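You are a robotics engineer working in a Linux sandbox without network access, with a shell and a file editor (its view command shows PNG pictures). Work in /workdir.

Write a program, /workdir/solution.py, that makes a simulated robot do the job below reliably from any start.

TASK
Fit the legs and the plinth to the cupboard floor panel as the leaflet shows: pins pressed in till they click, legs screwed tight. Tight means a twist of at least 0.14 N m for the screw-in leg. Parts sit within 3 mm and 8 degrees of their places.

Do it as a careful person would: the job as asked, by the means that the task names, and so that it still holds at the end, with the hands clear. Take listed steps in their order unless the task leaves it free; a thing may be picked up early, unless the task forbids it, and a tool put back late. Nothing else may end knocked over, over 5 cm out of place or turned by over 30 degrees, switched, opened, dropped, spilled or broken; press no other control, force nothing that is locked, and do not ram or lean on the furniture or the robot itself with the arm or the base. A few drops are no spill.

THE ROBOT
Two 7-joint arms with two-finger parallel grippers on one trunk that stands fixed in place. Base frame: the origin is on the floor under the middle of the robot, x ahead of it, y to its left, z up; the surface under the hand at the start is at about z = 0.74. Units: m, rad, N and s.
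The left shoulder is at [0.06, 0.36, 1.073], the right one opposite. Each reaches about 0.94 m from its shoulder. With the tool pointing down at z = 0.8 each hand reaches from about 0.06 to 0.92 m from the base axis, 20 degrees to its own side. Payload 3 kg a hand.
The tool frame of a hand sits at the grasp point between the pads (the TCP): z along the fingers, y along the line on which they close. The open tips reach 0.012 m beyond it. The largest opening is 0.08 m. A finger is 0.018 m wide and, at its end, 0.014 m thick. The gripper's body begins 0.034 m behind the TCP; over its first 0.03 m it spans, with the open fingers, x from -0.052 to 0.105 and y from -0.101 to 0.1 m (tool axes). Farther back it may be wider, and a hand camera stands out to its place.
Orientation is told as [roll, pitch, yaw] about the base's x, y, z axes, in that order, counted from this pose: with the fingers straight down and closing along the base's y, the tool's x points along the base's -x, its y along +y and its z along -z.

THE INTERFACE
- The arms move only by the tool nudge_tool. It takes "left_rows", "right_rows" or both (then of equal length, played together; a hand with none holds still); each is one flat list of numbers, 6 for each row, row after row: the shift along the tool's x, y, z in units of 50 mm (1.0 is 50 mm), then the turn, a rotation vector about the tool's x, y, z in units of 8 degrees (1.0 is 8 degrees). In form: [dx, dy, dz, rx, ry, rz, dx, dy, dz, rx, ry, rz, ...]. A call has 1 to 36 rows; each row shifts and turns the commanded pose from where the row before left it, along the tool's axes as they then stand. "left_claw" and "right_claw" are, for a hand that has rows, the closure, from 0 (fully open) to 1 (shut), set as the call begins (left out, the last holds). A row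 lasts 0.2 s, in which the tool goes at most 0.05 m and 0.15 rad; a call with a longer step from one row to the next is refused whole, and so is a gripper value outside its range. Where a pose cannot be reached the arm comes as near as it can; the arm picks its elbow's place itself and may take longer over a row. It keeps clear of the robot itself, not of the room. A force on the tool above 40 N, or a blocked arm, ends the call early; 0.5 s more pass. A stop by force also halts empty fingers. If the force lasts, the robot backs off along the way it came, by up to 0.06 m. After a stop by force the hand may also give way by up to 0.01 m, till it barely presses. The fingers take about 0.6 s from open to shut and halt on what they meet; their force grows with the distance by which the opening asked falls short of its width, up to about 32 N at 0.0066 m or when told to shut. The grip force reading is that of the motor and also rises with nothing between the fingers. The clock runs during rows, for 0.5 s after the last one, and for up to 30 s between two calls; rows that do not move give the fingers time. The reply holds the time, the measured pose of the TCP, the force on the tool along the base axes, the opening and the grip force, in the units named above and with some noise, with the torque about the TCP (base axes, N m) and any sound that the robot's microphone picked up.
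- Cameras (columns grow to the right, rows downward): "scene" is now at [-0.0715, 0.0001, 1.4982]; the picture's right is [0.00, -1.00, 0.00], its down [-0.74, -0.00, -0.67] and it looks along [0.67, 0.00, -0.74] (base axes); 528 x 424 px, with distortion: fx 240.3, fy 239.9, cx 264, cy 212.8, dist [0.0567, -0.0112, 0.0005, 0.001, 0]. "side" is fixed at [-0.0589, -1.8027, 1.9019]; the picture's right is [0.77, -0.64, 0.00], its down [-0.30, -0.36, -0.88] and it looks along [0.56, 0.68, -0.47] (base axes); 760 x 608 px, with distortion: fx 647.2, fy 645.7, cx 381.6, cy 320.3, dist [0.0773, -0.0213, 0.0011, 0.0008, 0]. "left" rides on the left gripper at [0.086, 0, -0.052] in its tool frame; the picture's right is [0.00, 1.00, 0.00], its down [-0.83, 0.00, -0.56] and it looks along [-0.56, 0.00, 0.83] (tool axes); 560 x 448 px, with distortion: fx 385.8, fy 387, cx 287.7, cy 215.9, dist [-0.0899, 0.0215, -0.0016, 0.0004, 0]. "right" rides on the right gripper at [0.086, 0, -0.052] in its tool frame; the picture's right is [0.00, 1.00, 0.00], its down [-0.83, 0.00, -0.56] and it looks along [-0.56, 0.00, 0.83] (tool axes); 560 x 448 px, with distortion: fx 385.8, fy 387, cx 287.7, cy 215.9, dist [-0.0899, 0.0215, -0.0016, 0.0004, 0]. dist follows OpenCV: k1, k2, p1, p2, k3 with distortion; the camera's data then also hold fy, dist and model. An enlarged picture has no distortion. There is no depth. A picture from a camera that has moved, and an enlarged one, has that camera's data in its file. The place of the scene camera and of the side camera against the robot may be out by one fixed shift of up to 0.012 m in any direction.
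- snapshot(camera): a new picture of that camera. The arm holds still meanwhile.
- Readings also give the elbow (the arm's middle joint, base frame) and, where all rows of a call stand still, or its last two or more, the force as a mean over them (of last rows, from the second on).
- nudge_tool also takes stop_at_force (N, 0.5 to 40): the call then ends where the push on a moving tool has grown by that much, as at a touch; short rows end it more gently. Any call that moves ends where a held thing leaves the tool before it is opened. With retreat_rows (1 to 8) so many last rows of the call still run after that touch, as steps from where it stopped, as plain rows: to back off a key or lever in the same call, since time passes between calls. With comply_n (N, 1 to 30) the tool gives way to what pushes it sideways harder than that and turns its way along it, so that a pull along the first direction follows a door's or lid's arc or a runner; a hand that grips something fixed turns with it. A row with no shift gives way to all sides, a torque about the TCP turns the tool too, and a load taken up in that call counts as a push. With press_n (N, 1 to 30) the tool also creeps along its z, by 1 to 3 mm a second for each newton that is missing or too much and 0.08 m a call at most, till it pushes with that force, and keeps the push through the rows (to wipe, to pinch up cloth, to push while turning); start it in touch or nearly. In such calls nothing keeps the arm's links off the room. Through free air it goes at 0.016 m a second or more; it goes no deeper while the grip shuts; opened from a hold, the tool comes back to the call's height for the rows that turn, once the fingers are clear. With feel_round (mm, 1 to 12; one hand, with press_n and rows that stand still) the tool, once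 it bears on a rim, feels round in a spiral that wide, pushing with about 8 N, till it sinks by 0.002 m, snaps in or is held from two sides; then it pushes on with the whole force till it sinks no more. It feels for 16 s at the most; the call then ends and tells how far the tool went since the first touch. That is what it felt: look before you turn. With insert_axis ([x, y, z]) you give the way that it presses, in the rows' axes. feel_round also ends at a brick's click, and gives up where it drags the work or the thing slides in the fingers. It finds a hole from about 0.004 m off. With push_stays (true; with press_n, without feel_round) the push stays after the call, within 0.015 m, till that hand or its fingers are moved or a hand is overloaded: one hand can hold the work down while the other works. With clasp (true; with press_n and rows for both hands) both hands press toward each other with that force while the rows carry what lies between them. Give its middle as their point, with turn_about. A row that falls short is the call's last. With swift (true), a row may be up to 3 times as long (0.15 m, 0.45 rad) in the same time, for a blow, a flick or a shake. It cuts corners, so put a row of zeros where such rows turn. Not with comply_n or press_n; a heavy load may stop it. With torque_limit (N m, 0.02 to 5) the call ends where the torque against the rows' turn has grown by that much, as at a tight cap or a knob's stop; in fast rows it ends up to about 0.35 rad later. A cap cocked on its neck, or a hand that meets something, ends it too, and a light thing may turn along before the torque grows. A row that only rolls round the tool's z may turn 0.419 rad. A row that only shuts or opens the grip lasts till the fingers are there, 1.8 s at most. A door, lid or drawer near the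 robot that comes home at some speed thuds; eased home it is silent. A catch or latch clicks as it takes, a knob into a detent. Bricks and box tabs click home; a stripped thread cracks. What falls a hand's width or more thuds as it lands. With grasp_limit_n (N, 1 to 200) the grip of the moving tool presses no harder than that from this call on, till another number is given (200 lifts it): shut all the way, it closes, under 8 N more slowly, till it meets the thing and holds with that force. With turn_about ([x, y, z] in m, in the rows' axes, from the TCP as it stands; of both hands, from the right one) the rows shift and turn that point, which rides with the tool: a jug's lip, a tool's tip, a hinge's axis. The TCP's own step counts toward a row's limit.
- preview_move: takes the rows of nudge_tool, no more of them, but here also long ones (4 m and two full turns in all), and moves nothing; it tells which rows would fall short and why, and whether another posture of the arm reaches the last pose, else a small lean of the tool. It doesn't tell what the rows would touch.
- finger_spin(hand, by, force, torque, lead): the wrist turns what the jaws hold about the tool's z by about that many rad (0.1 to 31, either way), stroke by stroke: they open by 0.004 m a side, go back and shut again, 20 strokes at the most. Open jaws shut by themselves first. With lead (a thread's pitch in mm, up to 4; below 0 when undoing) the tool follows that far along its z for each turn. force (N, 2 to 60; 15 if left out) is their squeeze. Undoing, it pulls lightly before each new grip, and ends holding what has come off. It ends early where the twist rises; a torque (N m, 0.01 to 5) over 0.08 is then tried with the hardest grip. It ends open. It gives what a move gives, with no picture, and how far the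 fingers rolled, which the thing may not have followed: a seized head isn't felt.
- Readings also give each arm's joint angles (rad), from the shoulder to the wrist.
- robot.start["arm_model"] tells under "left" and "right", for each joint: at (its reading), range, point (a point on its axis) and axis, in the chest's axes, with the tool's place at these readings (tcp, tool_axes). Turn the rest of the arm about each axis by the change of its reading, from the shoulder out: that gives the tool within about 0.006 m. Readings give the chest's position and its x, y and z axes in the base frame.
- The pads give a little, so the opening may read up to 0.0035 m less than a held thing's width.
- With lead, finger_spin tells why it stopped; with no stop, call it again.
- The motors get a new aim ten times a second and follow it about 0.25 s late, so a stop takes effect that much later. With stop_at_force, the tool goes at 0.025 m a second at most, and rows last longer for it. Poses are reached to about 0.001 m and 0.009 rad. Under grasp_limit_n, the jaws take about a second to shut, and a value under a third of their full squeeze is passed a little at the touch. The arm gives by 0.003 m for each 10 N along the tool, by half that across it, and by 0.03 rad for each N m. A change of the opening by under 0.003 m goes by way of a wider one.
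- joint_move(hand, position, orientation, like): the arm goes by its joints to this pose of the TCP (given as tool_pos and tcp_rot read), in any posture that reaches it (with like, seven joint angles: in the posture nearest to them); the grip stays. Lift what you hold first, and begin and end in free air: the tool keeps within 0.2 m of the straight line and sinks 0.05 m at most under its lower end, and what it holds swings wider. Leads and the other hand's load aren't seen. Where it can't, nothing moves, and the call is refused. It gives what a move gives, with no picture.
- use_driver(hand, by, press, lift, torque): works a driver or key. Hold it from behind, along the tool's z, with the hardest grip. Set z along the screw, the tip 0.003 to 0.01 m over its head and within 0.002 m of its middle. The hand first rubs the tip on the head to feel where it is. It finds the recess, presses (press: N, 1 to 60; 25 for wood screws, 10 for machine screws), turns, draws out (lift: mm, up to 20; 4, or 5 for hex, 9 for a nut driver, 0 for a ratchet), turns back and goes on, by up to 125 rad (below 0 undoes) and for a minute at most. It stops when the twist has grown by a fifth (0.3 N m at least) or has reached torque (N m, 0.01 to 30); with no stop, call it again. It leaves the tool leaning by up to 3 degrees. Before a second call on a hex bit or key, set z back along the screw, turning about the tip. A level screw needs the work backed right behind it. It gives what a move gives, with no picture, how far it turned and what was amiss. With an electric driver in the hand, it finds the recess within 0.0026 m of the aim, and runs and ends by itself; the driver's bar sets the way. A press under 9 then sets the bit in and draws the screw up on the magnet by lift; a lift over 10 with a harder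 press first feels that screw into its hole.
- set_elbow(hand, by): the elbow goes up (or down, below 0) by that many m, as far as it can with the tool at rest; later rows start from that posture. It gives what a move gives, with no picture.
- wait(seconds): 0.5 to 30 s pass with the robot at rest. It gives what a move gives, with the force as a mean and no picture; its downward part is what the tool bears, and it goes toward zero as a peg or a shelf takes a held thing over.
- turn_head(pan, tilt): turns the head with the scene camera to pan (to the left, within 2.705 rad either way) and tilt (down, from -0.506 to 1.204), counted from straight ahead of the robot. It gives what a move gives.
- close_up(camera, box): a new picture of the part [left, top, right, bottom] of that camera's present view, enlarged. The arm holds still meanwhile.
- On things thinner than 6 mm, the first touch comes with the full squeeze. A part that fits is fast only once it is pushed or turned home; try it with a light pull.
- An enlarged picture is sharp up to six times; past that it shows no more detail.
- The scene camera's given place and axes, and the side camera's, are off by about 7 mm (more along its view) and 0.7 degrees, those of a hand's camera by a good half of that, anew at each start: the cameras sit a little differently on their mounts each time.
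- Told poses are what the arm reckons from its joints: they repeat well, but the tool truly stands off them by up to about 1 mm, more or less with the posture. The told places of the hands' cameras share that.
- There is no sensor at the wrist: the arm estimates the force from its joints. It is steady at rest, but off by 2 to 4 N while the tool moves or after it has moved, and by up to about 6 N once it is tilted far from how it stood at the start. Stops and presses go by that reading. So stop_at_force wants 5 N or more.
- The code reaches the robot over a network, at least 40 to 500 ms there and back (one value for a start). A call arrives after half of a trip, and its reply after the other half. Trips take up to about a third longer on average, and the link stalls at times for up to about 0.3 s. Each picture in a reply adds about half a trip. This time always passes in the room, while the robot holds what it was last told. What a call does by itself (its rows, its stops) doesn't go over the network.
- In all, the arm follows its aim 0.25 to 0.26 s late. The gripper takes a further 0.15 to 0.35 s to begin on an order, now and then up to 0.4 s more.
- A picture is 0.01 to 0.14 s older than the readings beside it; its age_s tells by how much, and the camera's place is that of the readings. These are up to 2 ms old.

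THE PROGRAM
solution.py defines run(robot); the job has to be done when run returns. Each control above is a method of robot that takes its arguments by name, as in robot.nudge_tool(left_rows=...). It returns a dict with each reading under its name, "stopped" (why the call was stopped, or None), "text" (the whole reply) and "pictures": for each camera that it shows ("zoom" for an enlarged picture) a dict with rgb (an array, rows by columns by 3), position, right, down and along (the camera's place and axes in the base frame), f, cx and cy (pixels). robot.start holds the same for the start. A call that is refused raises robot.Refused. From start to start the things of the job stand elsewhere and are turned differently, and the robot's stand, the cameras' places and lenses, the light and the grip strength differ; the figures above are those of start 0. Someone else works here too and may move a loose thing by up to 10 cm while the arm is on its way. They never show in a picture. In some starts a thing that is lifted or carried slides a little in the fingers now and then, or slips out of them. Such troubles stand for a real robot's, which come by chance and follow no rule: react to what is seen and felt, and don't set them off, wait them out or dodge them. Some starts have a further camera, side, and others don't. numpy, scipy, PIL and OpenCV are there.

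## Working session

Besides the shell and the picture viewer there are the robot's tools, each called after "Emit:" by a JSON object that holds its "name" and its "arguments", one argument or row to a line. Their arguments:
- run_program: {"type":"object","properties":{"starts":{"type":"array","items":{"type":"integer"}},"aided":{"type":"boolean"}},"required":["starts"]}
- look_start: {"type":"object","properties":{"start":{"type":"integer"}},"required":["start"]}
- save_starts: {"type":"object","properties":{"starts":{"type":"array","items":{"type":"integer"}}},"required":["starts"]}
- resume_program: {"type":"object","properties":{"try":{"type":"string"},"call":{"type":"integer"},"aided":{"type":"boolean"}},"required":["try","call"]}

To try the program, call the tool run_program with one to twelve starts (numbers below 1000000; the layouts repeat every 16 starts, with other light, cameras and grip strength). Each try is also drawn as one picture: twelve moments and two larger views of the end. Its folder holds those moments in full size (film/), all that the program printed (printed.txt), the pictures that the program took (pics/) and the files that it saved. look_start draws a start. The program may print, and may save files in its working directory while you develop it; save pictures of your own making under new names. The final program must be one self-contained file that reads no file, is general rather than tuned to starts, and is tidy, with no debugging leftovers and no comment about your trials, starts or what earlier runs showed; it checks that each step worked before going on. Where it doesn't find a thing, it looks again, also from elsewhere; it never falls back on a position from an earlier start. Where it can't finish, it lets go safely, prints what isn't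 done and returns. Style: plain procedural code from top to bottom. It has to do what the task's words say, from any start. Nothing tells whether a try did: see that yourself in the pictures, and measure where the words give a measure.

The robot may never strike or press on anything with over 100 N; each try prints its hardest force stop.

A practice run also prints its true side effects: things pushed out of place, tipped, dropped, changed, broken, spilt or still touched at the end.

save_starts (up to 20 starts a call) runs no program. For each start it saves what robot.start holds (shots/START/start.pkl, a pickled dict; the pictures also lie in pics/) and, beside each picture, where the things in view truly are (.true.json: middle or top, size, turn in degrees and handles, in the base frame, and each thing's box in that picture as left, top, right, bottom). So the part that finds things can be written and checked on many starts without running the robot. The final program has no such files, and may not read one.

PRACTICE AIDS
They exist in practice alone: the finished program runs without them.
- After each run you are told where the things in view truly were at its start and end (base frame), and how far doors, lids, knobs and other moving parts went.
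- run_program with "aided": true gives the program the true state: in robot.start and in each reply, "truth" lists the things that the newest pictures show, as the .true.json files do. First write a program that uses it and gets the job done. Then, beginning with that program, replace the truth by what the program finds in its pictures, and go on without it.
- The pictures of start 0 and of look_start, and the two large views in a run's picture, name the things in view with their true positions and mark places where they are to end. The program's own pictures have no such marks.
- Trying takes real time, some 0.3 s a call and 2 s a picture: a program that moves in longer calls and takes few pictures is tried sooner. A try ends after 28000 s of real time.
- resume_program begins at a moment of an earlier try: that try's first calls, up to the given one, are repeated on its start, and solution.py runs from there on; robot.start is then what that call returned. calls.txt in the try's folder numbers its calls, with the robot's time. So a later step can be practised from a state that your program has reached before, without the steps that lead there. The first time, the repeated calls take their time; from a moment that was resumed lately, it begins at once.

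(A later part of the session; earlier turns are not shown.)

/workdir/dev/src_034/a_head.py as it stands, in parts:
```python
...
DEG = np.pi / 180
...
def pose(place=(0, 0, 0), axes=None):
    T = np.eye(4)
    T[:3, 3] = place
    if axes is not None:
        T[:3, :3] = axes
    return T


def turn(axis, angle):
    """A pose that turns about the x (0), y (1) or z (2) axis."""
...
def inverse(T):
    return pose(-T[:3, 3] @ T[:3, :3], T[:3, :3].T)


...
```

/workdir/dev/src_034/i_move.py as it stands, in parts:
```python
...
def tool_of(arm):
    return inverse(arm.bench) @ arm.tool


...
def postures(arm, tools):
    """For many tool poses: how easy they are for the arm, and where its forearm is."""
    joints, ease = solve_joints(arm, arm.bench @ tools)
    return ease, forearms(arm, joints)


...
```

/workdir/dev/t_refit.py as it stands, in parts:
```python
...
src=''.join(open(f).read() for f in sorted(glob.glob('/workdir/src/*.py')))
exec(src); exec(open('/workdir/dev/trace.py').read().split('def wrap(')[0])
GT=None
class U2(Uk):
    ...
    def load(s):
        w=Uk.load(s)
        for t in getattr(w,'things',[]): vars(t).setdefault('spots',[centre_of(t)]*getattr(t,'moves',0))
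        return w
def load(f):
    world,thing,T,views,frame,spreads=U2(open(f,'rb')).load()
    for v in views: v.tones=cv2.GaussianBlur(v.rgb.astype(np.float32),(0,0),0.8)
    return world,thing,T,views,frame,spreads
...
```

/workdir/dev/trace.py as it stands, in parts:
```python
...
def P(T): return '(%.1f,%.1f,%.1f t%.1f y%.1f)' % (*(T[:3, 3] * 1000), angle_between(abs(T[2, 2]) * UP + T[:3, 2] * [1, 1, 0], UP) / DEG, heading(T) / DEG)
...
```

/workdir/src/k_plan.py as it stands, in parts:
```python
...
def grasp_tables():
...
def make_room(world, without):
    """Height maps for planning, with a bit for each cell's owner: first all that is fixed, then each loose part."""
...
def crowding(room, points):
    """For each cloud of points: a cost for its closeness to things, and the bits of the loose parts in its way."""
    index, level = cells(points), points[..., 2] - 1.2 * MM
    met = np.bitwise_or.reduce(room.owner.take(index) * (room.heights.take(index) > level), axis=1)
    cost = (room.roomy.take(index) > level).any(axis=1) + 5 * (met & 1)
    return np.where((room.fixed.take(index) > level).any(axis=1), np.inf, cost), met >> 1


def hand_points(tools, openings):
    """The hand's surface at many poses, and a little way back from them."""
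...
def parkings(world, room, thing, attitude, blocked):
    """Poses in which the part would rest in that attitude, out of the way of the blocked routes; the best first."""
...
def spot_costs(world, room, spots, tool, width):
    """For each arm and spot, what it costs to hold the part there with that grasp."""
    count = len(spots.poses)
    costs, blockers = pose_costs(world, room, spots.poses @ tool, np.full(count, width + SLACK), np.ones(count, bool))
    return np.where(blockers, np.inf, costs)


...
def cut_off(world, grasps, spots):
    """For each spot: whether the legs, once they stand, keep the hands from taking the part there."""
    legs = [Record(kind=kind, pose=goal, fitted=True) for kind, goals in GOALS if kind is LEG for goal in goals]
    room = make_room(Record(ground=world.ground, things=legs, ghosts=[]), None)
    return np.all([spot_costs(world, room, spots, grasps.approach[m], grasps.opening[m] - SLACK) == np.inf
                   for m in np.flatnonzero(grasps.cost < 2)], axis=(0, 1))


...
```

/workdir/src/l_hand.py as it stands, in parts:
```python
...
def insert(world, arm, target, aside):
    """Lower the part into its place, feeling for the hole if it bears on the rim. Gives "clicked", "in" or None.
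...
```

View /workdir/v/a.png

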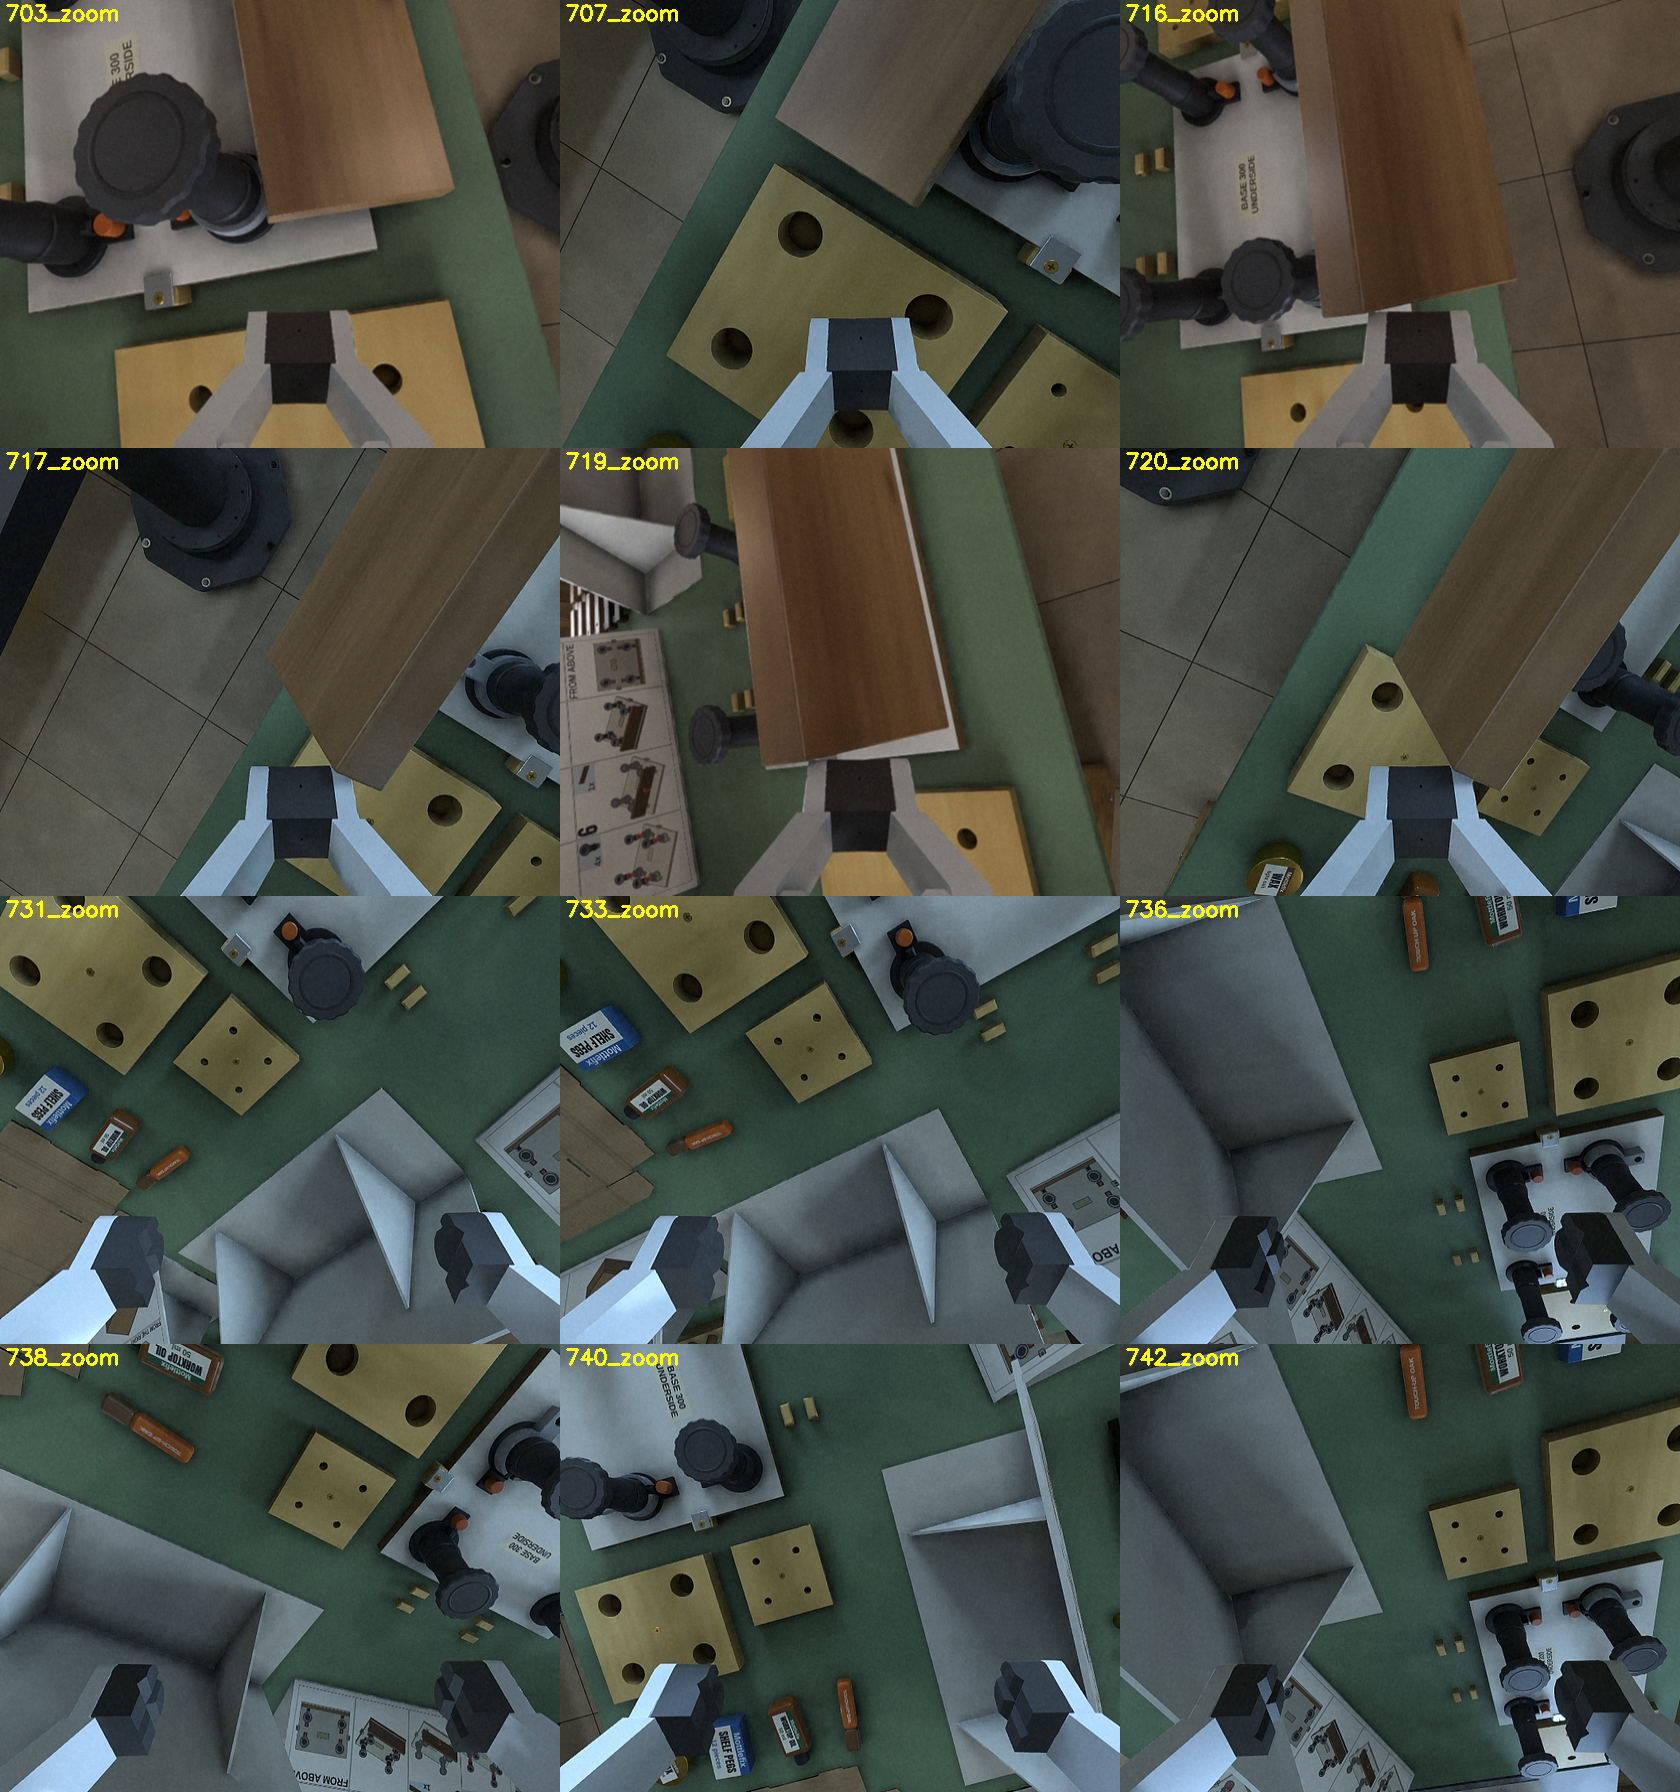

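```bash
cd /workdir && export OMP_NUM_THREADS=1 OPENBLAS_NUM_THREADS=1 && ls runs/036_start76/dbg | head; cat > dev/t_x.py <<'E'
import sys;sys.path.insert(0,'/workdir/dev'); sys.argv=sys.argv[:1]
import t_refit; from t_search import *
w,thing,T,views,frame,spreads=load('/workdir/runs/036_start76/dbg/660_refit.pkl'); w.grasps=grasp_tables()
thing.pose=pose([-0.167,-0.0199,0.1236])@turn(1,2.1*DEG)
room=make_room(w,thing); spots=parkings(w,room,thing,np.eye(4),())
co=cut_off(w,w.grasps['plinth'],spots)
cs=[spot_costs(w,room,spots,inverse(thing.pose)@tool_of(a),0)[k] for k,a in enumerate(w.arms)]
print(len(spots.poses))
for i in np.argsort(np.linalg.norm(spots.poses[:,:2,3]-thing.pose[:2,3],axis=1))[:200]:
    if spots.poses[i][0,0]>0.4:
        tools=np.array([spots.poses[i]@inverse(thing.pose)@tool_of(a) for a in w.arms])
        print(P(spots.poses[i]),'%.1f'%spots.cost[i],co[i],'%.1f %.1f'%(cs[0][i],cs[1][i]),[postures(a,tools[k][None])[0][0].round(2) for k,a in enumerate(w.arms)],crowding(room,hand_points(tools,np.zeros(2)))[0])
E
python dev/t_x.py | head -50
```

```text
647_plinth0.jpg
647_plinth1.jpg
657_plinth0.jpg
657_plinth1.jpg
657_refit.pkl
660_plinth0.jpg
660_plinth1.jpg
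660_refit.pkl
state641.pkl
state681.pkl
224
(-160.8,-20.0,-17.2 t0.0 y0.0) 14.4 False 0.6 0.3 [np.float64(0.42), np.float64(0.33)] [0. 0.]
(-160.8,0.0,-17.2 t0.0 y0.0) 15.8 False 0.6 0.3 [np.float64(0.4), np.float64(0.32)] [0. 0.]
(-160.8,20.0,-17.2 t0.0 y0.0) 14.8 False 0.6 0.3 [np.float64(0.39), np.float64(0.31)] [0. 0.]
(-40.4,-19.4,0.8 t0.0 y-60.0) 68.3 False inf 1.1 [np.float64(-1.0), np.float64(0.06)] [inf  0.]
(-40.4,-39.4,0.8 t0.0 y-60.0) 66.4 False inf 1.2 [np.float64(-1.0), np.float64(0.04)] [inf  0.]
(-40.4,19.4,0.8 t0.0 y60.0) 67.3 False 0.6 inf [np.float64(0.43), np.float64(-1.0)] [ 0. inf]
(-40.4,39.4,0.8 t0.0 y60.0) 67.6 False 0.6 inf [np.float64(0.36), np.float64(-1.0)] [0. 1.]
(-20.4,-19.4,0.8 t0.0 y-60.0) 68.7 False inf 1.1 [np.float64(-1.0), np.float64(0.07)] [1. 0.]
(-20.4,19.4,0.8 t0.0 y60.0) 66.4 False 0.6 inf [np.float64(0.41), np.float64(-1.0)] [0. 0.]
(-0.4,-0.6,0.8 t0.0 y60.0) 70.3 False 0.7 inf [np.float64(0.46), np.float64(-1.0)] [0. 0.]
(-0.4,0.6,0.8 t0.0 y-60.0) 75.5 False inf 1.0 [np.float64(-1.0), np.float64(0.11)] [0. 0.]
(19.6,-0.6,0.8 t0.0 y60.0) 69.8 False 0.7 inf [np.float64(0.45), np.float64(-1.0)] [0. 6.]
(19.6,0.6,0.8 t0.0 y-60.0) 72.9 False inf 0.9 [np.float64(-1.0), np.float64(0.13)] [0. 0.]
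(39.6,-20.6,0.8 t0.0 y60.0) 69.2 False 0.7 inf [np.float64(0.51), np.float64(-1.0)] [ 0. inf]
(39.6,-0.6,0.8 t0.0 y60.0) 71.4 False 0.7 inf [np.float64(0.45), np.float64(-1.0)] [ 0. inf]
(39.6,0.6,0.8 t0.0 y-60.0) 74.9 False inf 0.9 [np.float64(-1.0), np.float64(0.14)] [0. 0.]
(39.6,20.6,0.8 t0.0 y-60.0) 74.0 False inf 0.8 [np.float64(-1.0), np.float64(0.17)] [0. 0.]
(-40.4,240.6,-1.2 t0.0 y-60.0) 7.0 False inf 1.2 [np.float64(-1.0), np.float64(0.44)] [inf  0.]
(139.4,159.6,-17.2 t0.0 y30.0) 13.4 False 0.6 inf [np.float64(0.4), np.float64(-1.0)] [0. 6.]
(159.4,139.6,-17.2 t0.0 y30.0) 10.7 True 0.6 inf [np.float64(0.35), np.float64(-1.0)] [ 0. inf]
(139.4,179.6,-17.2 t0.0 y30.0) 9.7 False 0.6 inf [np.float64(0.42), np.float64(-1.0)] [0. 0.]
(199.2,-20.0,-17.2 t0.0 y0.0) 4.1 True 0.6 inf [np.float64(0.45), np.float64(-1.0)] [ 0. inf]
(179.4,99.6,-17.2 t0.0 y30.0) 11.3 False 0.6 inf [np.float64(0.26), np.float64(-1.0)] [ 0. inf]
(199.2,0.0,-17.2 t0.0 y0.0) 4.1 True 0.6 inf [np.float64(0.46), np.float64(-1.0)] [ 0. inf]
(199.2,-40.0,-17.2 t0.0 y0.0) 4.1 True 0.6 inf [np.float64(0.43), np.float64(-1.0)] [ 0. inf]
(199.2,20.0,-17.2 t0.0 y0.0) 4.1 True inf inf [np.float64(0.47), np.float64(-1.0)] [inf inf]
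(199.2,-60.0,-17.2 t0.0 y0.0) 4.1 True inf inf [np.float64(0.4), np.float64(-0.13)] [inf inf]
(199.2,40.0,-17.2 t0.0 y0.0) 4.1 True inf inf [np.float64(0.48), np.float64(-1.0)] [inf inf]
(199.2,-80.0,-17.2 t0.0 y0.0) 4.1 True inf inf [np.float64(0.37), np.float64(-0.06)] [inf inf]
(159.4,159.6,-17.2 t0.0 y30.0) 8.2 True 0.6 inf [np.float64(0.37), np.float64(-1.0)] [ 0. inf]
(179.4,119.6,-17.2 t0.0 y30.0) 7.7 True 0.6 inf [np.float64(0.29), np.float64(-1.0)] [ 0. inf]
(199.2,60.0,-17.2 t0.0 y0.0) 4.1 True inf inf [np.float64(0.48), np.float64(-1.0)] [inf inf]
(199.2,-100.0,-17.2 t0.0 y0.0) 4.1 True inf inf [np.float64(0.34), np.float64(-0.01)] [inf inf]
(139.4,199.6,-17.2 t0.0 y30.0) 7.1 False 0.6 inf [np.float64(0.44), np.float64(-1.0)] [0. 0.]
(199.2,80.0,-17.2 t0.0 y0.0) 4.1 True inf inf [np.float64(0.48), np.float64(-1.0)] [inf inf]
(199.2,-120.0,-17.2 t0.0 y0.0) 4.1 True inf inf [np.float64(0.3), np.float64(0.01)] [inf inf]
(179.4,139.6,-17.2 t0.0 y30.0) 6.4 True 0.6 inf [np.float64(0.32), np.float64(-1.0)] [ 0. inf]
(159.4,179.6,-17.2 t0.0 y30.0) 5.6 False 0.6 inf [np.float64(0.39), np.float64(-1.0)] [ 0. inf]
(199.2,100.0,-17.2 t0.0 y0.0) 4.1 True inf inf [np.float64(0.48), np.float64(-1.0)] [inf inf]
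(199.2,-140.0,-17.2 t0.0 y0.0) 4.1 True inf inf [np.float64(0.26), np.float64(0.03)] [inf inf]
(219.2,0.0,-17.2 t0.0 y0.0) 4.5 True 0.6 inf [np.float64(0.31), np.float64(-1.0)] [ 0. inf]
(219.2,20.0,-17.2 t0.0 y0.0) 4.5 True inf inf [np.float64(0.33), np.float64(-1.0)] [inf inf]
(139.4,219.6,-17.2 t0.0 y30.0) 4.5 False inf inf [np.float64(0.46), np.float64(-1.0)] [inf  0.]
(179.4,159.6,-17.2 t0.0 y30.0) 4.1 True 0.6 inf [np.float64(0.35), np.float64(-1.0)] [ 0. inf]
(219.2,40.0,-17.2 t0.0 y0.0) 4.5 True inf inf [np.float64(0.33), np.float64(-1.0)] [inf inf]
(199.2,120.0,-17.2 t0.0 y0.0) 4.1 True inf inf [np.float64(0.47), np.float64(-1.0)] [inf inf]
(199.2,-160.0,-17.2 t0.0 y0.0) 4.1 True inf inf [np.float64(0.2), np.float64(0.03)] [inf inf]
(159.4,199.6,-17.2 t0.0 y30.0) 3.3 False 0.6 inf [np.float64(0.42), np.float64(-1.0)] [0. 0.]
(159.2,-240.0,-17.2 t0.0 y0.0) 12.0 False inf 0.3 [np.float64(0.27), np.float64(0.43)] [inf  0.]
```

```bash
cd /workdir && ls && ls dev src runs | head -150 && wc -l src/*.py && cat build.sh
```

```text
build.sh
dev
pics
runs
shots
solution.py
src
start0
v
dev:
base0.py
cal0.py
cal15.pkl
cals.pkl
cals2.pkl
common.py
dbg2.py
dbg_plan.py
ed.py
extra.py
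fallen.pkl
lay.py
lg.sh
ls_things.py
m_col.py
m_hand.py
m_leaf.py
m_plinth.py
m_plinth2.py
m_racks.py
m_stands.py
meas.py
meas2.py
mo.py
mont.py
ortho.py
ov.sh
plinths.pkl
resume.txt
seen.py
sh.py
showlog.py
showsurvey.py
src_023
src_027
src_028
src_032
src_034
st_ins.py
st_pin.py
survey.py
survey2.py
t_arm.py
t_cal.py
t_cal2.py
t_col.py
t_det.py
t_drop.py
t_fall.py
t_far.py
t_ik.py
t_lay.py
t_mask.py
t_next.py
t_pinfit.py
t_pins.py
t_pl.py
t_pl2.py
t_plan.py
t_raise.py
t_refit.py
t_search.py
t_syn.py
t_views.py
t_x.py
t_y.py
t_z.py
trace.py
truths.pkl
w
x1.py
x2.py
x3.py
x_base.py
y1.py
y_base.py
z1.py

runs:
002_start15
003_start15
004_start15
005_start15
006_start15
007_start15
008_start0
008_start5
009_start1
009_start10
009_start11
009_start12
009_start13
009_start2
009_start3
009_start4
009_start6
009_start7
009_start8
009_start9
010_start3
011_start16
011_start17
011_start18
011_start19
011_start20
011_start21
011_start22
011_start23
012_start24
012_start25
012_start26
012_start27
012_start28
012_start29
012_start30
012_start31
013_start18
013_start24
014_start18
015_start18
016_start16
016_start24
017_start16
017_start24
018_start16
018_start24
019_start16
019_start17
019_start18
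019_start19
019_start20
019_start21
019_start22
019_start23
020_start16
020_start17
020_start18
020_start19
020_start20
020_start21
020_start22
020_start23
021_start17
021_start23
021_start24
021_start25
021_start26
021_start27
021_start28
    87 src/a_head.py
   137 src/b_shape.py
   146 src/c_arm.py
   103 src/d_edge.py
   100 src/e_parts.py
    74 src/f_view.py
   317 src/g_find.py
    65 src/h_room.py
   189 src/i_move.py
   123 src/j_survey.py
   480 src/k_plan.py
   508 src/l_hand.py
  2329 total
#!/bin/sh
cd /workdir; if [ "$1" = final ]; then cat src/*.py > solution.py; else cat src/*.py dev/trace.py > solution.py; fi; python -m pyflakes solution.py 2>/dev/null; python -c "import ast;ast.parse(open('solution.py').read())"; wc -l solution.py
```

```bash
cd /workdir && cat src/l_hand.py
```

```text
# ---------------------------------------------------------------- taking, passing and putting down

def other_arm(world, arm):
    return world.arms[arm is world.arms[0]]


def close_view(arm, kind, T):
    return picture(arm, carry(T, kind.middle), 2 * kind.radius + 30 * MM)


def both_views(world, arm, kind, T):
    """A close view of the part, and what the other hand's camera shows if it has come to help."""
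    helper = other_arm(world, arm)
    return [close_view(arm, kind, T)] + ([] if helper.resting else [picture(helper)])


def measure_grip(world, arm, pivot=1, doubt=0.07):
    """See how the part sits in the fingers; it may have slid along the pads or turned between them.

    pivot: the turn (degrees) that is likely. doubt: how clearly a single view, poor in depth, has to show a slide.
    """
    thing = arm.held
    views, tool = both_views(world, arm, thing.kind, thing.pose), tool_of(arm)
    best, grade = refit(world, thing, thing.pose, views, tool @ back(-8 * MM), (0.7, 0.7, 0.7, 0.3, pivot, 1),
                        (4, 2.5, 1.5, 1, 0.7)[pivot < 5:])
    slides = [(0, 0, 0), (0, 6, 0), (5, 0, 0), (-5, 0, 0), (0, 0, 15), (0, 0, -15)][:1 if grade > 0.7 else 6]
    fits = [refit(world, thing, tool @ pose([x * MM, 0, z * MM]) @ turn(1, tilt * DEG) @ arm.grip, views, tool,
                  (5, 0.7, 5, 0.5, 10, 5), (8, 6, 4, 2.5, 1.5, 1, 0.7)) for x, z, tilt in slides]
    fits = [fit for fit in fits if pose_gap(fit[0] @ inverse(arm.grip), tool)[0] < 14 * MM]
    best, grade = best_fit([(best, grade)] + fits, doubt * (len(views) == 1))
    if grade > 0.45:
        thing.pose, arm.grip = best, inverse(tool) @ best
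    return grade > 0.45


def check_grip(world, arm):
    if not measure_grip(world, arm):
        raise Setback("the %s isn't seen properly in the %s hand" % (arm.held.kind.name, arm.hand))


def close_in(world, arm, thing, T, n):
    """From the standoff, go in with grasp number n and shut the fingers on the part."""
    grasps = world.grasps[thing.kind.name]
    target = T @ grasps.approach[n]
    settle(arm, target @ back(STANDOFF))
    for short, step in ((8 * MM, 0.01), (0, 0.005)):
        move(arm, [target @ back(short)], step, stop_at_force=9)
        if pose_gap(tool_of(arm), target @ back(short))[0] > 2.5 * MM:
            break
    else:
        stay(arm, opening=0)
        if -3.5 * MM < arm.opening - grasps.width[n] < 2 * MM:
            offset = pose_step(inverse(tool_of(arm)) @ target) * [1, 0, 1, 0, 1, 1]
            arm.held, arm.width, arm.grip = thing, arm.opening, step_pose(offset) @ inverse(grasps.tool[n])
            return
        stay(arm, opening=grasps.opening[n])
    world.failed.append(target)
    move(arm, [target @ back(STANDOFF)], 0.015)
    raise Setback("the %s hand got no hold of a %s" % (arm.hand, thing.kind.name))


def pick_up(world, route):
    arm, thing, n, T = route.arm, route.thing, route.grasp, route.start
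    kind, grasps = thing.kind, world.grasps[thing.kind.name]
    standoff = grasps.approach[n] @ back(STANDOFF)
    travel(world, arm, shifted(T @ standoff, 0.07 * UP), grasps.opening[n])
    views = [picture(arm)]
    review(world, views)
    if world.trails:
        raise Setback("something has been moved")
    T = confirm(world, thing, T, views)
    glide(arm, [T @ standoff], 0.02, stop_at_force=12)
    thing.origin = T = confirm(world, thing, T, views + [close_view(arm, kind, T)])
    try:
        close_in(world, arm, thing, T, n)
    except Setback:
        forget(world, thing)
        raise
    here = aim_of(arm)
    out = UP if T[2, 2] > 0.995 or kind is PLINTH else -here[:3, 2]
    reply = move(arm, [shifted(here, 32 * MM * out)], 0.008, stop_at_force=16)
    if reply["stopped"]:
        world.failed.append(here)
        move(arm, [here], 0.008, stop_at_force=10)
        let_go(arm)
        forget(world, thing)
        raise Setback("a %s doesn't come free" % kind.name)
    glide(arm, [shifted(here, 32 * MM * out + 30 * MM * UP)], 0.02)
    check_grip(world, arm)


def slide_free(world, route):
    """Slide a part out of a tight place; where it comes to rest has to be seen afresh."""
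    thing, ((arm, start), (_, end)) = route.thing, route.stands
    travel(world, arm, shifted(start @ back(STANDOFF), 0.07 * UP), 0)
    settle(arm, start @ back(STANDOFF))
    if not move(arm, [start], 0.008, stop_at_force=7)["stopped"]:
        move(arm, [end], 0.004, stop_at_force=9)
        move(arm, [shifted(aim_of(arm), 3 * MM * unit(start[:3, 3] - end[:3, 3]))])
        thing.pose = route.target
    forget(world, thing)
    raise Setback("a %s lay where no hand could take it" % thing.kind.name)


def clasp(world, frames, step):
    """Press both hands toward each other, and move them as a frame between them moves through these poses."""
    path = []
    for a, b in zip(frames, frames[1:]):
        distance, angle = pose_gap(a, b)
        count = int((distance + 0.25 * angle) / step) + 1
        path += [a @ step_pose(s * pose_step(inverse(a) @ b)) for s in np.arange(1, count + 1) / count]
    for part in (path[k:k + 36] for k in range(0, len(path), 36)):
        aims = {arm.hand: [arm.bench @ T @ inverse(frames[0]) @ aim_of(arm) for T in part] for arm in world.arms}
        rows = {arm.hand + "_rows": as_rows(arm.aim, aims[arm.hand]) for arm in world.arms}
        reply, frames = world.robot.nudge_tool(clasp=True, press_n=8, **rows), part[-1:]
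        for arm in world.arms:
            take_readings(arm, reply)
            arm.aim = aims[arm.hand][-1]


def turn_upright(world, thing, hinge):
    """See how the plinth hangs between the fingertips, and turn it with both hands till it hangs straight."""
    for _ in range(3):
        views = [picture(arm) for arm in world.arms]
        starts = [upright(hinge) @ turn(1, lean * DEG) @ inverse(HINGE) for lean in range(-90, 91, 10)]
        fits = [refit(world, thing, T, views, T @ HINGE, (2, 2, 2, 0.7, 8, 0.7), (8, 6, 4, 2.5, 1.5, 1)) for T in starts]
        thing.pose = best_fit(fits, 0)[0]
        hinge = thing.pose @ HINGE
        if hinge[2, 2] > np.cos(3 * DEG):
            return
        clasp(world, [hinge, upright(hinge), upright(hinge)], 0.02)
        thing.pose = upright(hinge) @ inverse(HINGE)


def stand_up(world, route):
    """Raise the fallen plinth between the fingertips of both hands, and stand it on a free spot."""
    thing, planned, views = route.thing, route.thing.pose, []
    gaps = (PINCH_GAP * route.left, -PINCH_GAP * route.left)
    for (arm, tool), gap in zip(route.stands, gaps):
        world.failed.append(tool)
        arm.resting = False
        cross(world, arm, shifted(tool @ back(STANDOFF), gap + 0.05 * UP), 0)
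        views.append(picture(arm))
    moved = confirm(world, thing, planned, views) @ inverse(planned)
    for (arm, tool), gap in zip(route.stands, gaps):
        settle(arm, shifted(moved @ tool @ back(STANDOFF), gap))
        move(arm, [shifted(moved @ tool, gap)], 0.008, stop_at_force=7)
    clasp(world, route.arc[:1] * 10 + route.arc, 0.02)
    turn_upright(world, thing, moved @ route.arc[-1])
    spot = standing_spot(world, thing, route.blocked)
    over = [shifted(spot, height * UP) for height in (thing.pose[2, 3] - spot[2, 3], 12 * MM, -2.5 * MM)]
    clasp(world, [thing.pose] + over[:2], 0.02)
    clasp(world, over[1:] + over[2:], 0.004)
    for arm, other in (world.arms, world.arms[::-1]):
        move(arm, [shifted(aim_of(arm), 2 * PINCH_GAP * unit(arm.tool[:3, 3] - other.tool[:3, 3]))], 0.003)
    thing.pose = spot
    forget(world, thing)
    raise Setback("the plinth had fallen over")


def draw_back(arm):
    clear = aim_of(arm) @ back(STANDOFF)
    if move(arm, [clear, clear], 0.012)["stopped"]:
        glide(arm, [clear], 0.012)
    correct_aim(arm)


def let_go(arm, slack=SLACK):
    """Open the fingers a little and draw them back."""
    arm.held = None
    stay(arm, 2, min(arm.width + slack + 1 * MM, 0.08))
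    draw_back(arm)


def hand_over(world, route):
    """Pass the part to the other hand, which takes it in a better way."""
    giver, taker, thing = route.arm, other_arm(world, route.arm), route.thing
    grasps, m = world.grasps[thing.kind.name], route.second
    travel(world, giver, route.meeting @ inverse(giver.grip))
    check_grip(world, giver)
    T, views = thing.pose, []
    travel(world, taker, T @ grasps.tool[m] @ back(0.1), grasps.width[m] + 2 * SLACK)
    for distance in (0.08, STANDOFF):
        glide(taker, [T @ grasps.tool[m] @ back(distance)], 0.02)
        views.append(close_view(taker, thing.kind, T))
        T, grade = refit(world, thing, T, views, T, (2, 2, 2, 1.5, 1.5, 1.5))
    stay(giver)
    if grade < 0.45:
        raise Setback("the %s hand doesn't see the %s that it is to take" % (taker.hand, thing.kind.name))
    close_in(world, taker, thing, T, m)
    let_go(giver, 2 * SLACK)
    glide(giver, [aim_of(giver) @ back(0.055)], 0.03)
    rest(world, giver)
    check_grip(world, taker)
    return taker


def unload(arm, idle, way=UP):
    """Ease off till the hand barely presses; idle is the force that is read in free air."""
    for _ in range(3):
        if arm.force[2] - idle[2] > 4:
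            move(arm, [shifted(aim_of(arm), (arm.force[2] - idle[2] - 2) / 1.9 * MM * way)])
    correct_aim(arm)


def set_down(world, arm, spot):
    thing = arm.held
    travel(world, arm, shifted(spot, 16 * MM * UP) @ inverse(arm.grip))
    deeper = 3.3 * MM if measure_grip(world, arm) else 10 * MM
    settle(arm, shifted(spot, 8 * MM * UP) @ inverse(arm.grip))
    idle = arm.force
    move(arm, [shifted(spot, -deeper * UP) @ inverse(arm.grip)], 0.003, stop_at_force=5)
    unload(arm, idle)
    thing.spots.append(carry(spot, thing.kind.middle))
    let_go(arm)
    confirm(world, thing, spot, [close_view(arm, thing.kind, spot)])


def lay_aside(world, arm):
    """Put the held part down on a free spot: standing if the grip allows it, else as it lay."""
    room = make_room(world, arm.held)
    for attitude in (np.eye(4), pose(axes=arm.held.origin[:3, :3])):
        spots = parkings(world, room, arm.held, attitude, ())
        spot = best_parking(world, room, spots, HANDS.index(arm.hand), inverse(arm.grip), arm.width)[1]
        if spot is not None:
            return set_down(world, arm, spot)
    set_down(world, arm, arm.held.origin)


def empty_hand(world, arm):
    """Lay the held part aside; if that fails, lower it gently where it is."""
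    thing = arm.held
    try:
        lay_aside(world, arm)
    except (Setback, world.robot.Refused):
        if not arm.held or slipped(arm):
            raise
        move(arm, [shifted(aim_of(arm), (TABLE - aim_of(arm)[2, 3]) * UP)], 0.01, stop_at_force=6)
        let_go(arm)
        forget(world, thing)


# ---------------------------------------------------------------- fitting the parts

TIGHT = 0.25


def seated(kind, T, goal):
    distance, angle = mismatch(kind, T, goal)
    return distance < 2.3 * MM and abs(T[2, 3] - goal[2, 3]) < 2 * MM and angle < 6 * DEG


def socket_under(world, place, views, pinned):
    """The socket at a place, with its pose brought up to date; till it is pinned it may have been turned."""
    socket = min((t for t in world.things if t.kind is SOCKET and t.fitted), key=lambda t: pose_gap(t.pose, place)[0])
    starts = [socket.goal] if pinned else [socket.pose @ turn(2, twist * DEG) for twist in (0, 9, -9, 18, -18, 27, -27)]
    fits = [refit(world, socket, T, views, T, (1, 1, 0.2, 0.3, 0.3, 0.1 if pinned else 2)) for T in starts]
    T, grade = best_fit(fits, 0.04)
    socket.pose = T if grade > 0.5 else starts[0]
    if not pinned and not seated(SOCKET, socket.pose, socket.goal):
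        socket.fitted = False
        raise Setback("a socket has turned out of its place")
    return socket


def line_up(world, arm, target):
    """Hold the part over its place and look at both. Gives the target as its mouth lies, and as its seat lies."""
    kind, helper = arm.held.kind, other_arm(world, arm)
    above = shifted(target, (kind.entry + min(0.8 * kind.radius, 40 * MM)) * UP)
    travel(world, arm, above @ inverse(arm.grip))
    if kind is PLINTH:
        side = 1 if helper.hand == "left" else -1
        try:
            look(world, [helper], carry(above, [0, 0.13 * side, 0.02]), 0.28, -135 * DEG * side, 43 * DEG)
        except Setback:
            rest(world, helper)
    check_grip(world, arm)
    if kind in (SOCKET, PLINTH):
        return target, target
    socket = socket_under(world, target, [picture(arm, target[:3, 3], 0.12)], kind is not PIN)
    off = (socket.pose[:3, 3] - socket.goal[:3, 3]) * [1, 1, 0]
    twist = heading(socket.pose) - heading(socket.goal)
    mouth = shifted(socket.goal, off) @ turn(2, twist) @ inverse(socket.goal) @ target
    return mouth, shifted(mouth, target[:3, 3] + off - mouth[:3, 3])


def rise(arm, target):
    """How high the held part is over its seat."""
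    return arm.held.pose[2, 3] - target[2, 3]


def yielding(arm):
    """The way in which the arm gives under a push from below: up, and a little outward."""
    return UP + 0.3 * unit((arm.tool[:3, 3] - arm.points[0]) * [1, 1, 0])


def press(arm, force, **options):
    """Push down with that force; gives the reply's text."""
    way = -UP if "feel_round" in options else -unit(yielding(arm))
    return stay(arm, 3, press_n=force, insert_axis=(way @ arm.tool[:3, :3]).tolist(), **options)["text"]


def insert(world, arm, target, aside):
    """Lower the part into its place, feeling for the hole if it bears on the rim. Gives "clicked", "in" or None.

    aside: how far to aim off along the camera's line of sight, in which the pictures are the least sure.
    """
    kind = arm.held.kind
    mouth, target = (shifted(T, aside * unit(tool_of(arm)[:3, 0] * [1, 1, 0])) for T in line_up(world, arm, target))
    settle(arm, shifted(mouth, (kind.entry + 5 * MM) * UP) @ inverse(arm.grip))
    idle, seat, entered = arm.force, shifted(target, kind.thread * UP), (kind.entry - 2 * MM) * UP
    stops = [shifted(mouth, entered), shifted(target, entered), shifted(seat, -3 * MM * UP)]
    heard = move(arm, [T @ inverse(arm.grip) for T in stops], 0.004, stop_at_force=7)["text"]
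    ceiling = np.inf
    if 5.5 * MM < rise(arm, seat) < (kind.entry - kind.thread - 4 * MM):
        heard += press(arm, 10)
    while 5.5 * MM < rise(arm, seat) < ceiling and "snap" not in heard:
        ceiling = rise(arm, seat) - 3 * MM
        heard += press(arm, 14, feel_round=2.5)
    if rise(arm, seat) < 5.5 * MM or "snap" in heard:
        heard += press(arm, kind.push)
    height = rise(arm, seat)
    unload(arm, idle, yielding(arm))
    if "snap" in heard:
        return "clicked"
    if (kind is PIN or height > 2 * MM) and measure_grip(world, arm, 10 if kind is PIN else 1, 0.07 * (kind is PIN)):
        height = rise(arm, seat)
    if height < (5.5 if kind.round else 2) * MM:
        return "in"
    move(arm, [shifted(aim_of(arm), (kind.entry + 8 * MM - rise(arm, target)) * UP)], 0.008, stop_at_force=20)


def press_home(arm, target):
    """Push on a pin with the shut fingertips; tells whether it clicked."""
    axes = aim_of(arm)[:3, :3]
    over = pose(carry(target, (PIN.hi[2] + 9 * MM) * UP), axes) @ back(12 * MM)
    glide(arm, [shifted(over, 25 * MM * UP), over], 0.012, opening=0)
    heard = move(arm, [shifted(over, -5 * MM * UP)], 0.003, stop_at_force=6)["text"] + press(arm, 30) + press(arm, 30)
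    glide(arm, [over, over @ back(30 * MM)], 0.012)
    glide(arm, [aim_of(arm)] * 3, opening=0.03)
    return "snap" in heard


def slide_home(world, arm, target):
    """Slide the plinth into its very place; the clips that hold it have play, and turn on their sockets."""
    for _ in range(3):
        views = both_views(world, arm, PLINTH, target)
        T, grade = refit(world, arm.held, target, views, target, (1.5, 4, 0.4, 0.2, 0.3, 1))
        off = (target[:3, 3] - T[:3, 3]) * [1, 1, 0]
        if grade < 0.5 or np.linalg.norm(off) < 0.6 * MM:
            return
        move(arm, [shifted(aim_of(arm), off)] * 2, 0.002, stop_at_force=10)


def screw_tight(world, arm, target):
    """Turn the leg till the twist has risen and the leg is seen to sit down on its socket."""
    leg, arm.held = arm.held, None
    for _ in range(4):
        grasp = pose(carry(leg.pose, [0, 0, 62 * MM]), swung(tool_of(arm), UP, -UP)[:3, :3])
        distance, angle = pose_gap(grasp, tool_of(arm))
        if angle > 1.5 * DEG or distance > 1.5 * MM:
            stay(arm, opening=0.07)
            settle(arm, grasp)
        reply = take_readings(arm, arm.robot.finger_spin(hand=arm.hand, by=31, force=20, torque=TIGHT, lead=4))
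        arm.aim, views = arm.tool, [close_view(arm, LEG, leg.pose)]
        starts = [shifted(target, z * MM * UP) for z in (0, 4, 8, 12)]
        seen, grade = best_fit([refit(world, leg, T, views, target, (0.6, 0.6, 3, 0.3, 0.3, 5)) for T in starts], 0.06)
        if grade < 0.35:
            return False
        leg.pose = shifted(target, (seen[2, 3] - target[2, 3]) * UP)
        if "torque asked for" in reply["text"] and seated(LEG, seen, target):
            return True
    return False


def check_seat(world, arm, thing, target):
    """See that a part sits in its place, from more sides if it doesn't show well."""
    views = both_views(world, arm, thing.kind, target)
    glide(arm, [shifted(aim_of(arm), 0.06 * UP)])
    views.append(picture(arm))
    for yaw in (-150, -30, 90, None):
        thing.pose, grade = refit(world, thing, target, views, target, (1.5, 1.5, 1, 0.5, 0.5, 3), (2.5, 1.5, 1, 0.7))
        backward = thing.kind is PLINTH and lug_darkness(thing.pose, views) < -0.4
        if grade > 0.55 and seated(thing.kind, thing.pose, thing.goal) and not backward:
            return
        if yaw is not None:
            views += look(world, [arm], centre_of(thing), 0.18 + thing.kind.radius, yaw * DEG, 30 * DEG)
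    forget(world, thing)
    raise Setback("a %s doesn't sit right" % thing.kind.name)


def fit(world, arm, route):
    """Put the held part into its place and see that it sits there."""
    thing, target, outcome = route.thing, route.target, None
    for aside in (-0.4 * MM * (thing.kind is PIN), -1.5 * MM, 1.5 * MM):
        outcome = outcome or insert(world, arm, target, aside)
    if not outcome:
        world.failed.append(target @ inverse(arm.grip))
        raise Setback("a %s doesn't go into its place" % thing.kind.name)
    if thing.kind is PLINTH:
        slide_home(world, arm, target)
    thing.goal = route.goal
    thing.fitted = screw_tight(world, arm, target) if thing.kind is LEG else outcome == "clicked"
    let_go(arm, 2 * SLACK if thing.kind is LEG else SLACK)
    if thing.kind is PIN and not thing.fitted:
        thing.fitted = press_home(arm, target)
    if thing.fitted:
        thing.pose = target
    elif thing.kind is LEG:
        confirm(world, thing, thing.pose, [close_view(arm, LEG, thing.pose)])
        print("Not done: a leg is in its socket but didn't come tight")
    else:
        check_seat(world, arm, thing, target)
    thing.fitted = True


# ---------------------------------------------------------------- the job

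def open_goals(world, goals):
    return [goal for goal in goals if not any(t.fitted and t.goal is goal for t in world.things)]


def recover(world):
    """After a setback: empty the hands with care, and look for what has gone astray."""
    for arm in sorted(world.arms, key=lambda a: a.held is not None):
        take_readings(arm, world.robot.wait(seconds=0.5))
        if slipped(arm):
            forget(world, arm.held, dropped=True)
            arm.held = None
        if arm.held:
            empty_hand(world, arm)
        elif not arm.resting:
            arm.aim = arm.tool
            draw_back(arm)
    search(world)


def advance(world, kind, goals):
    """One move toward the step of the leaflet that is due."""
    route = next_route(world, [t for t in world.things if t.kind is kind and not t.fitted], goals)
    if route is None:
        return False
    if route.sliding:
        (stand_up if route.thing.kind is PLINTH else slide_free)(world, route)
    pick_up(world, route)
    arm = route.arm if route.meeting is None else hand_over(world, route)
    if route.goal is None:
        set_down(world, arm, route.target)
    else:
        fit(world, arm, route)
    return True


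def set_up(world):
    """Find the panel, the true places of the cameras, and the parts."""
    find_bench(world)
    views = survey(world)
    for arm in world.arms:
        if calibrate(arm, [v for v in views if v.arm is arm]) < 0.45:
            raise Setback("the panel's edges aren't seen clearly")
    world.ground = fixed_heights(table_edge(views))
    take_stock(world, views)
    world.ready = True


def assemble(world):
    """Work through the leaflet move by move, till all is done or nothing helps any more."""
    setbacks, surveys = 0, 0
    for _ in range(80):
        due = [(kind, open_goals(world, goals)) for kind, goals in GOALS if open_goals(world, goals)]
        if not due or setbacks > 5 or surveys > 2:
            return
        try:
            if setbacks:
                recover(world)
            if not world.ready:
                set_up(world)
            if not advance(world, *due[0]):
                surveys += 1
                views = survey(world, surveys * 40 * DEG)
                world.ghosts += [t for t in world.things if not t.fitted]
                world.things = [t for t in world.things if t.fitted]
                take_stock(world, views)
            setbacks = 0
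        except (Setback, world.robot.Refused) as setback:
            print("Setback:", setback)
            setbacks += 1


def withdraw(world, arm):
    """Leave on the bench what the hand still holds, and put the hand away."""
    for step in [empty_hand] * bool(arm.held) + [rest]:
        try:
            step(world, arm)
        except (Setback, world.robot.Refused) as setback:
            print("Setback:", setback)
            arm.held = None


def run(robot):
    world = Record(robot=robot, arms=[make_arm(robot, hand) for hand in HANDS], ready=False, things=[], trails=[],
                   ghosts=[], missed=[], failed=[], ground=fixed_heights(0.255), grasps=grasp_tables())
    assemble(world)
    for arm in world.arms:
        withdraw(world, arm)
    for kind, goals in GOALS:
        if open_goals(world, goals):
            print("Not done: %d x %s" % (len(open_goals(world, goals)), kind.name))
```

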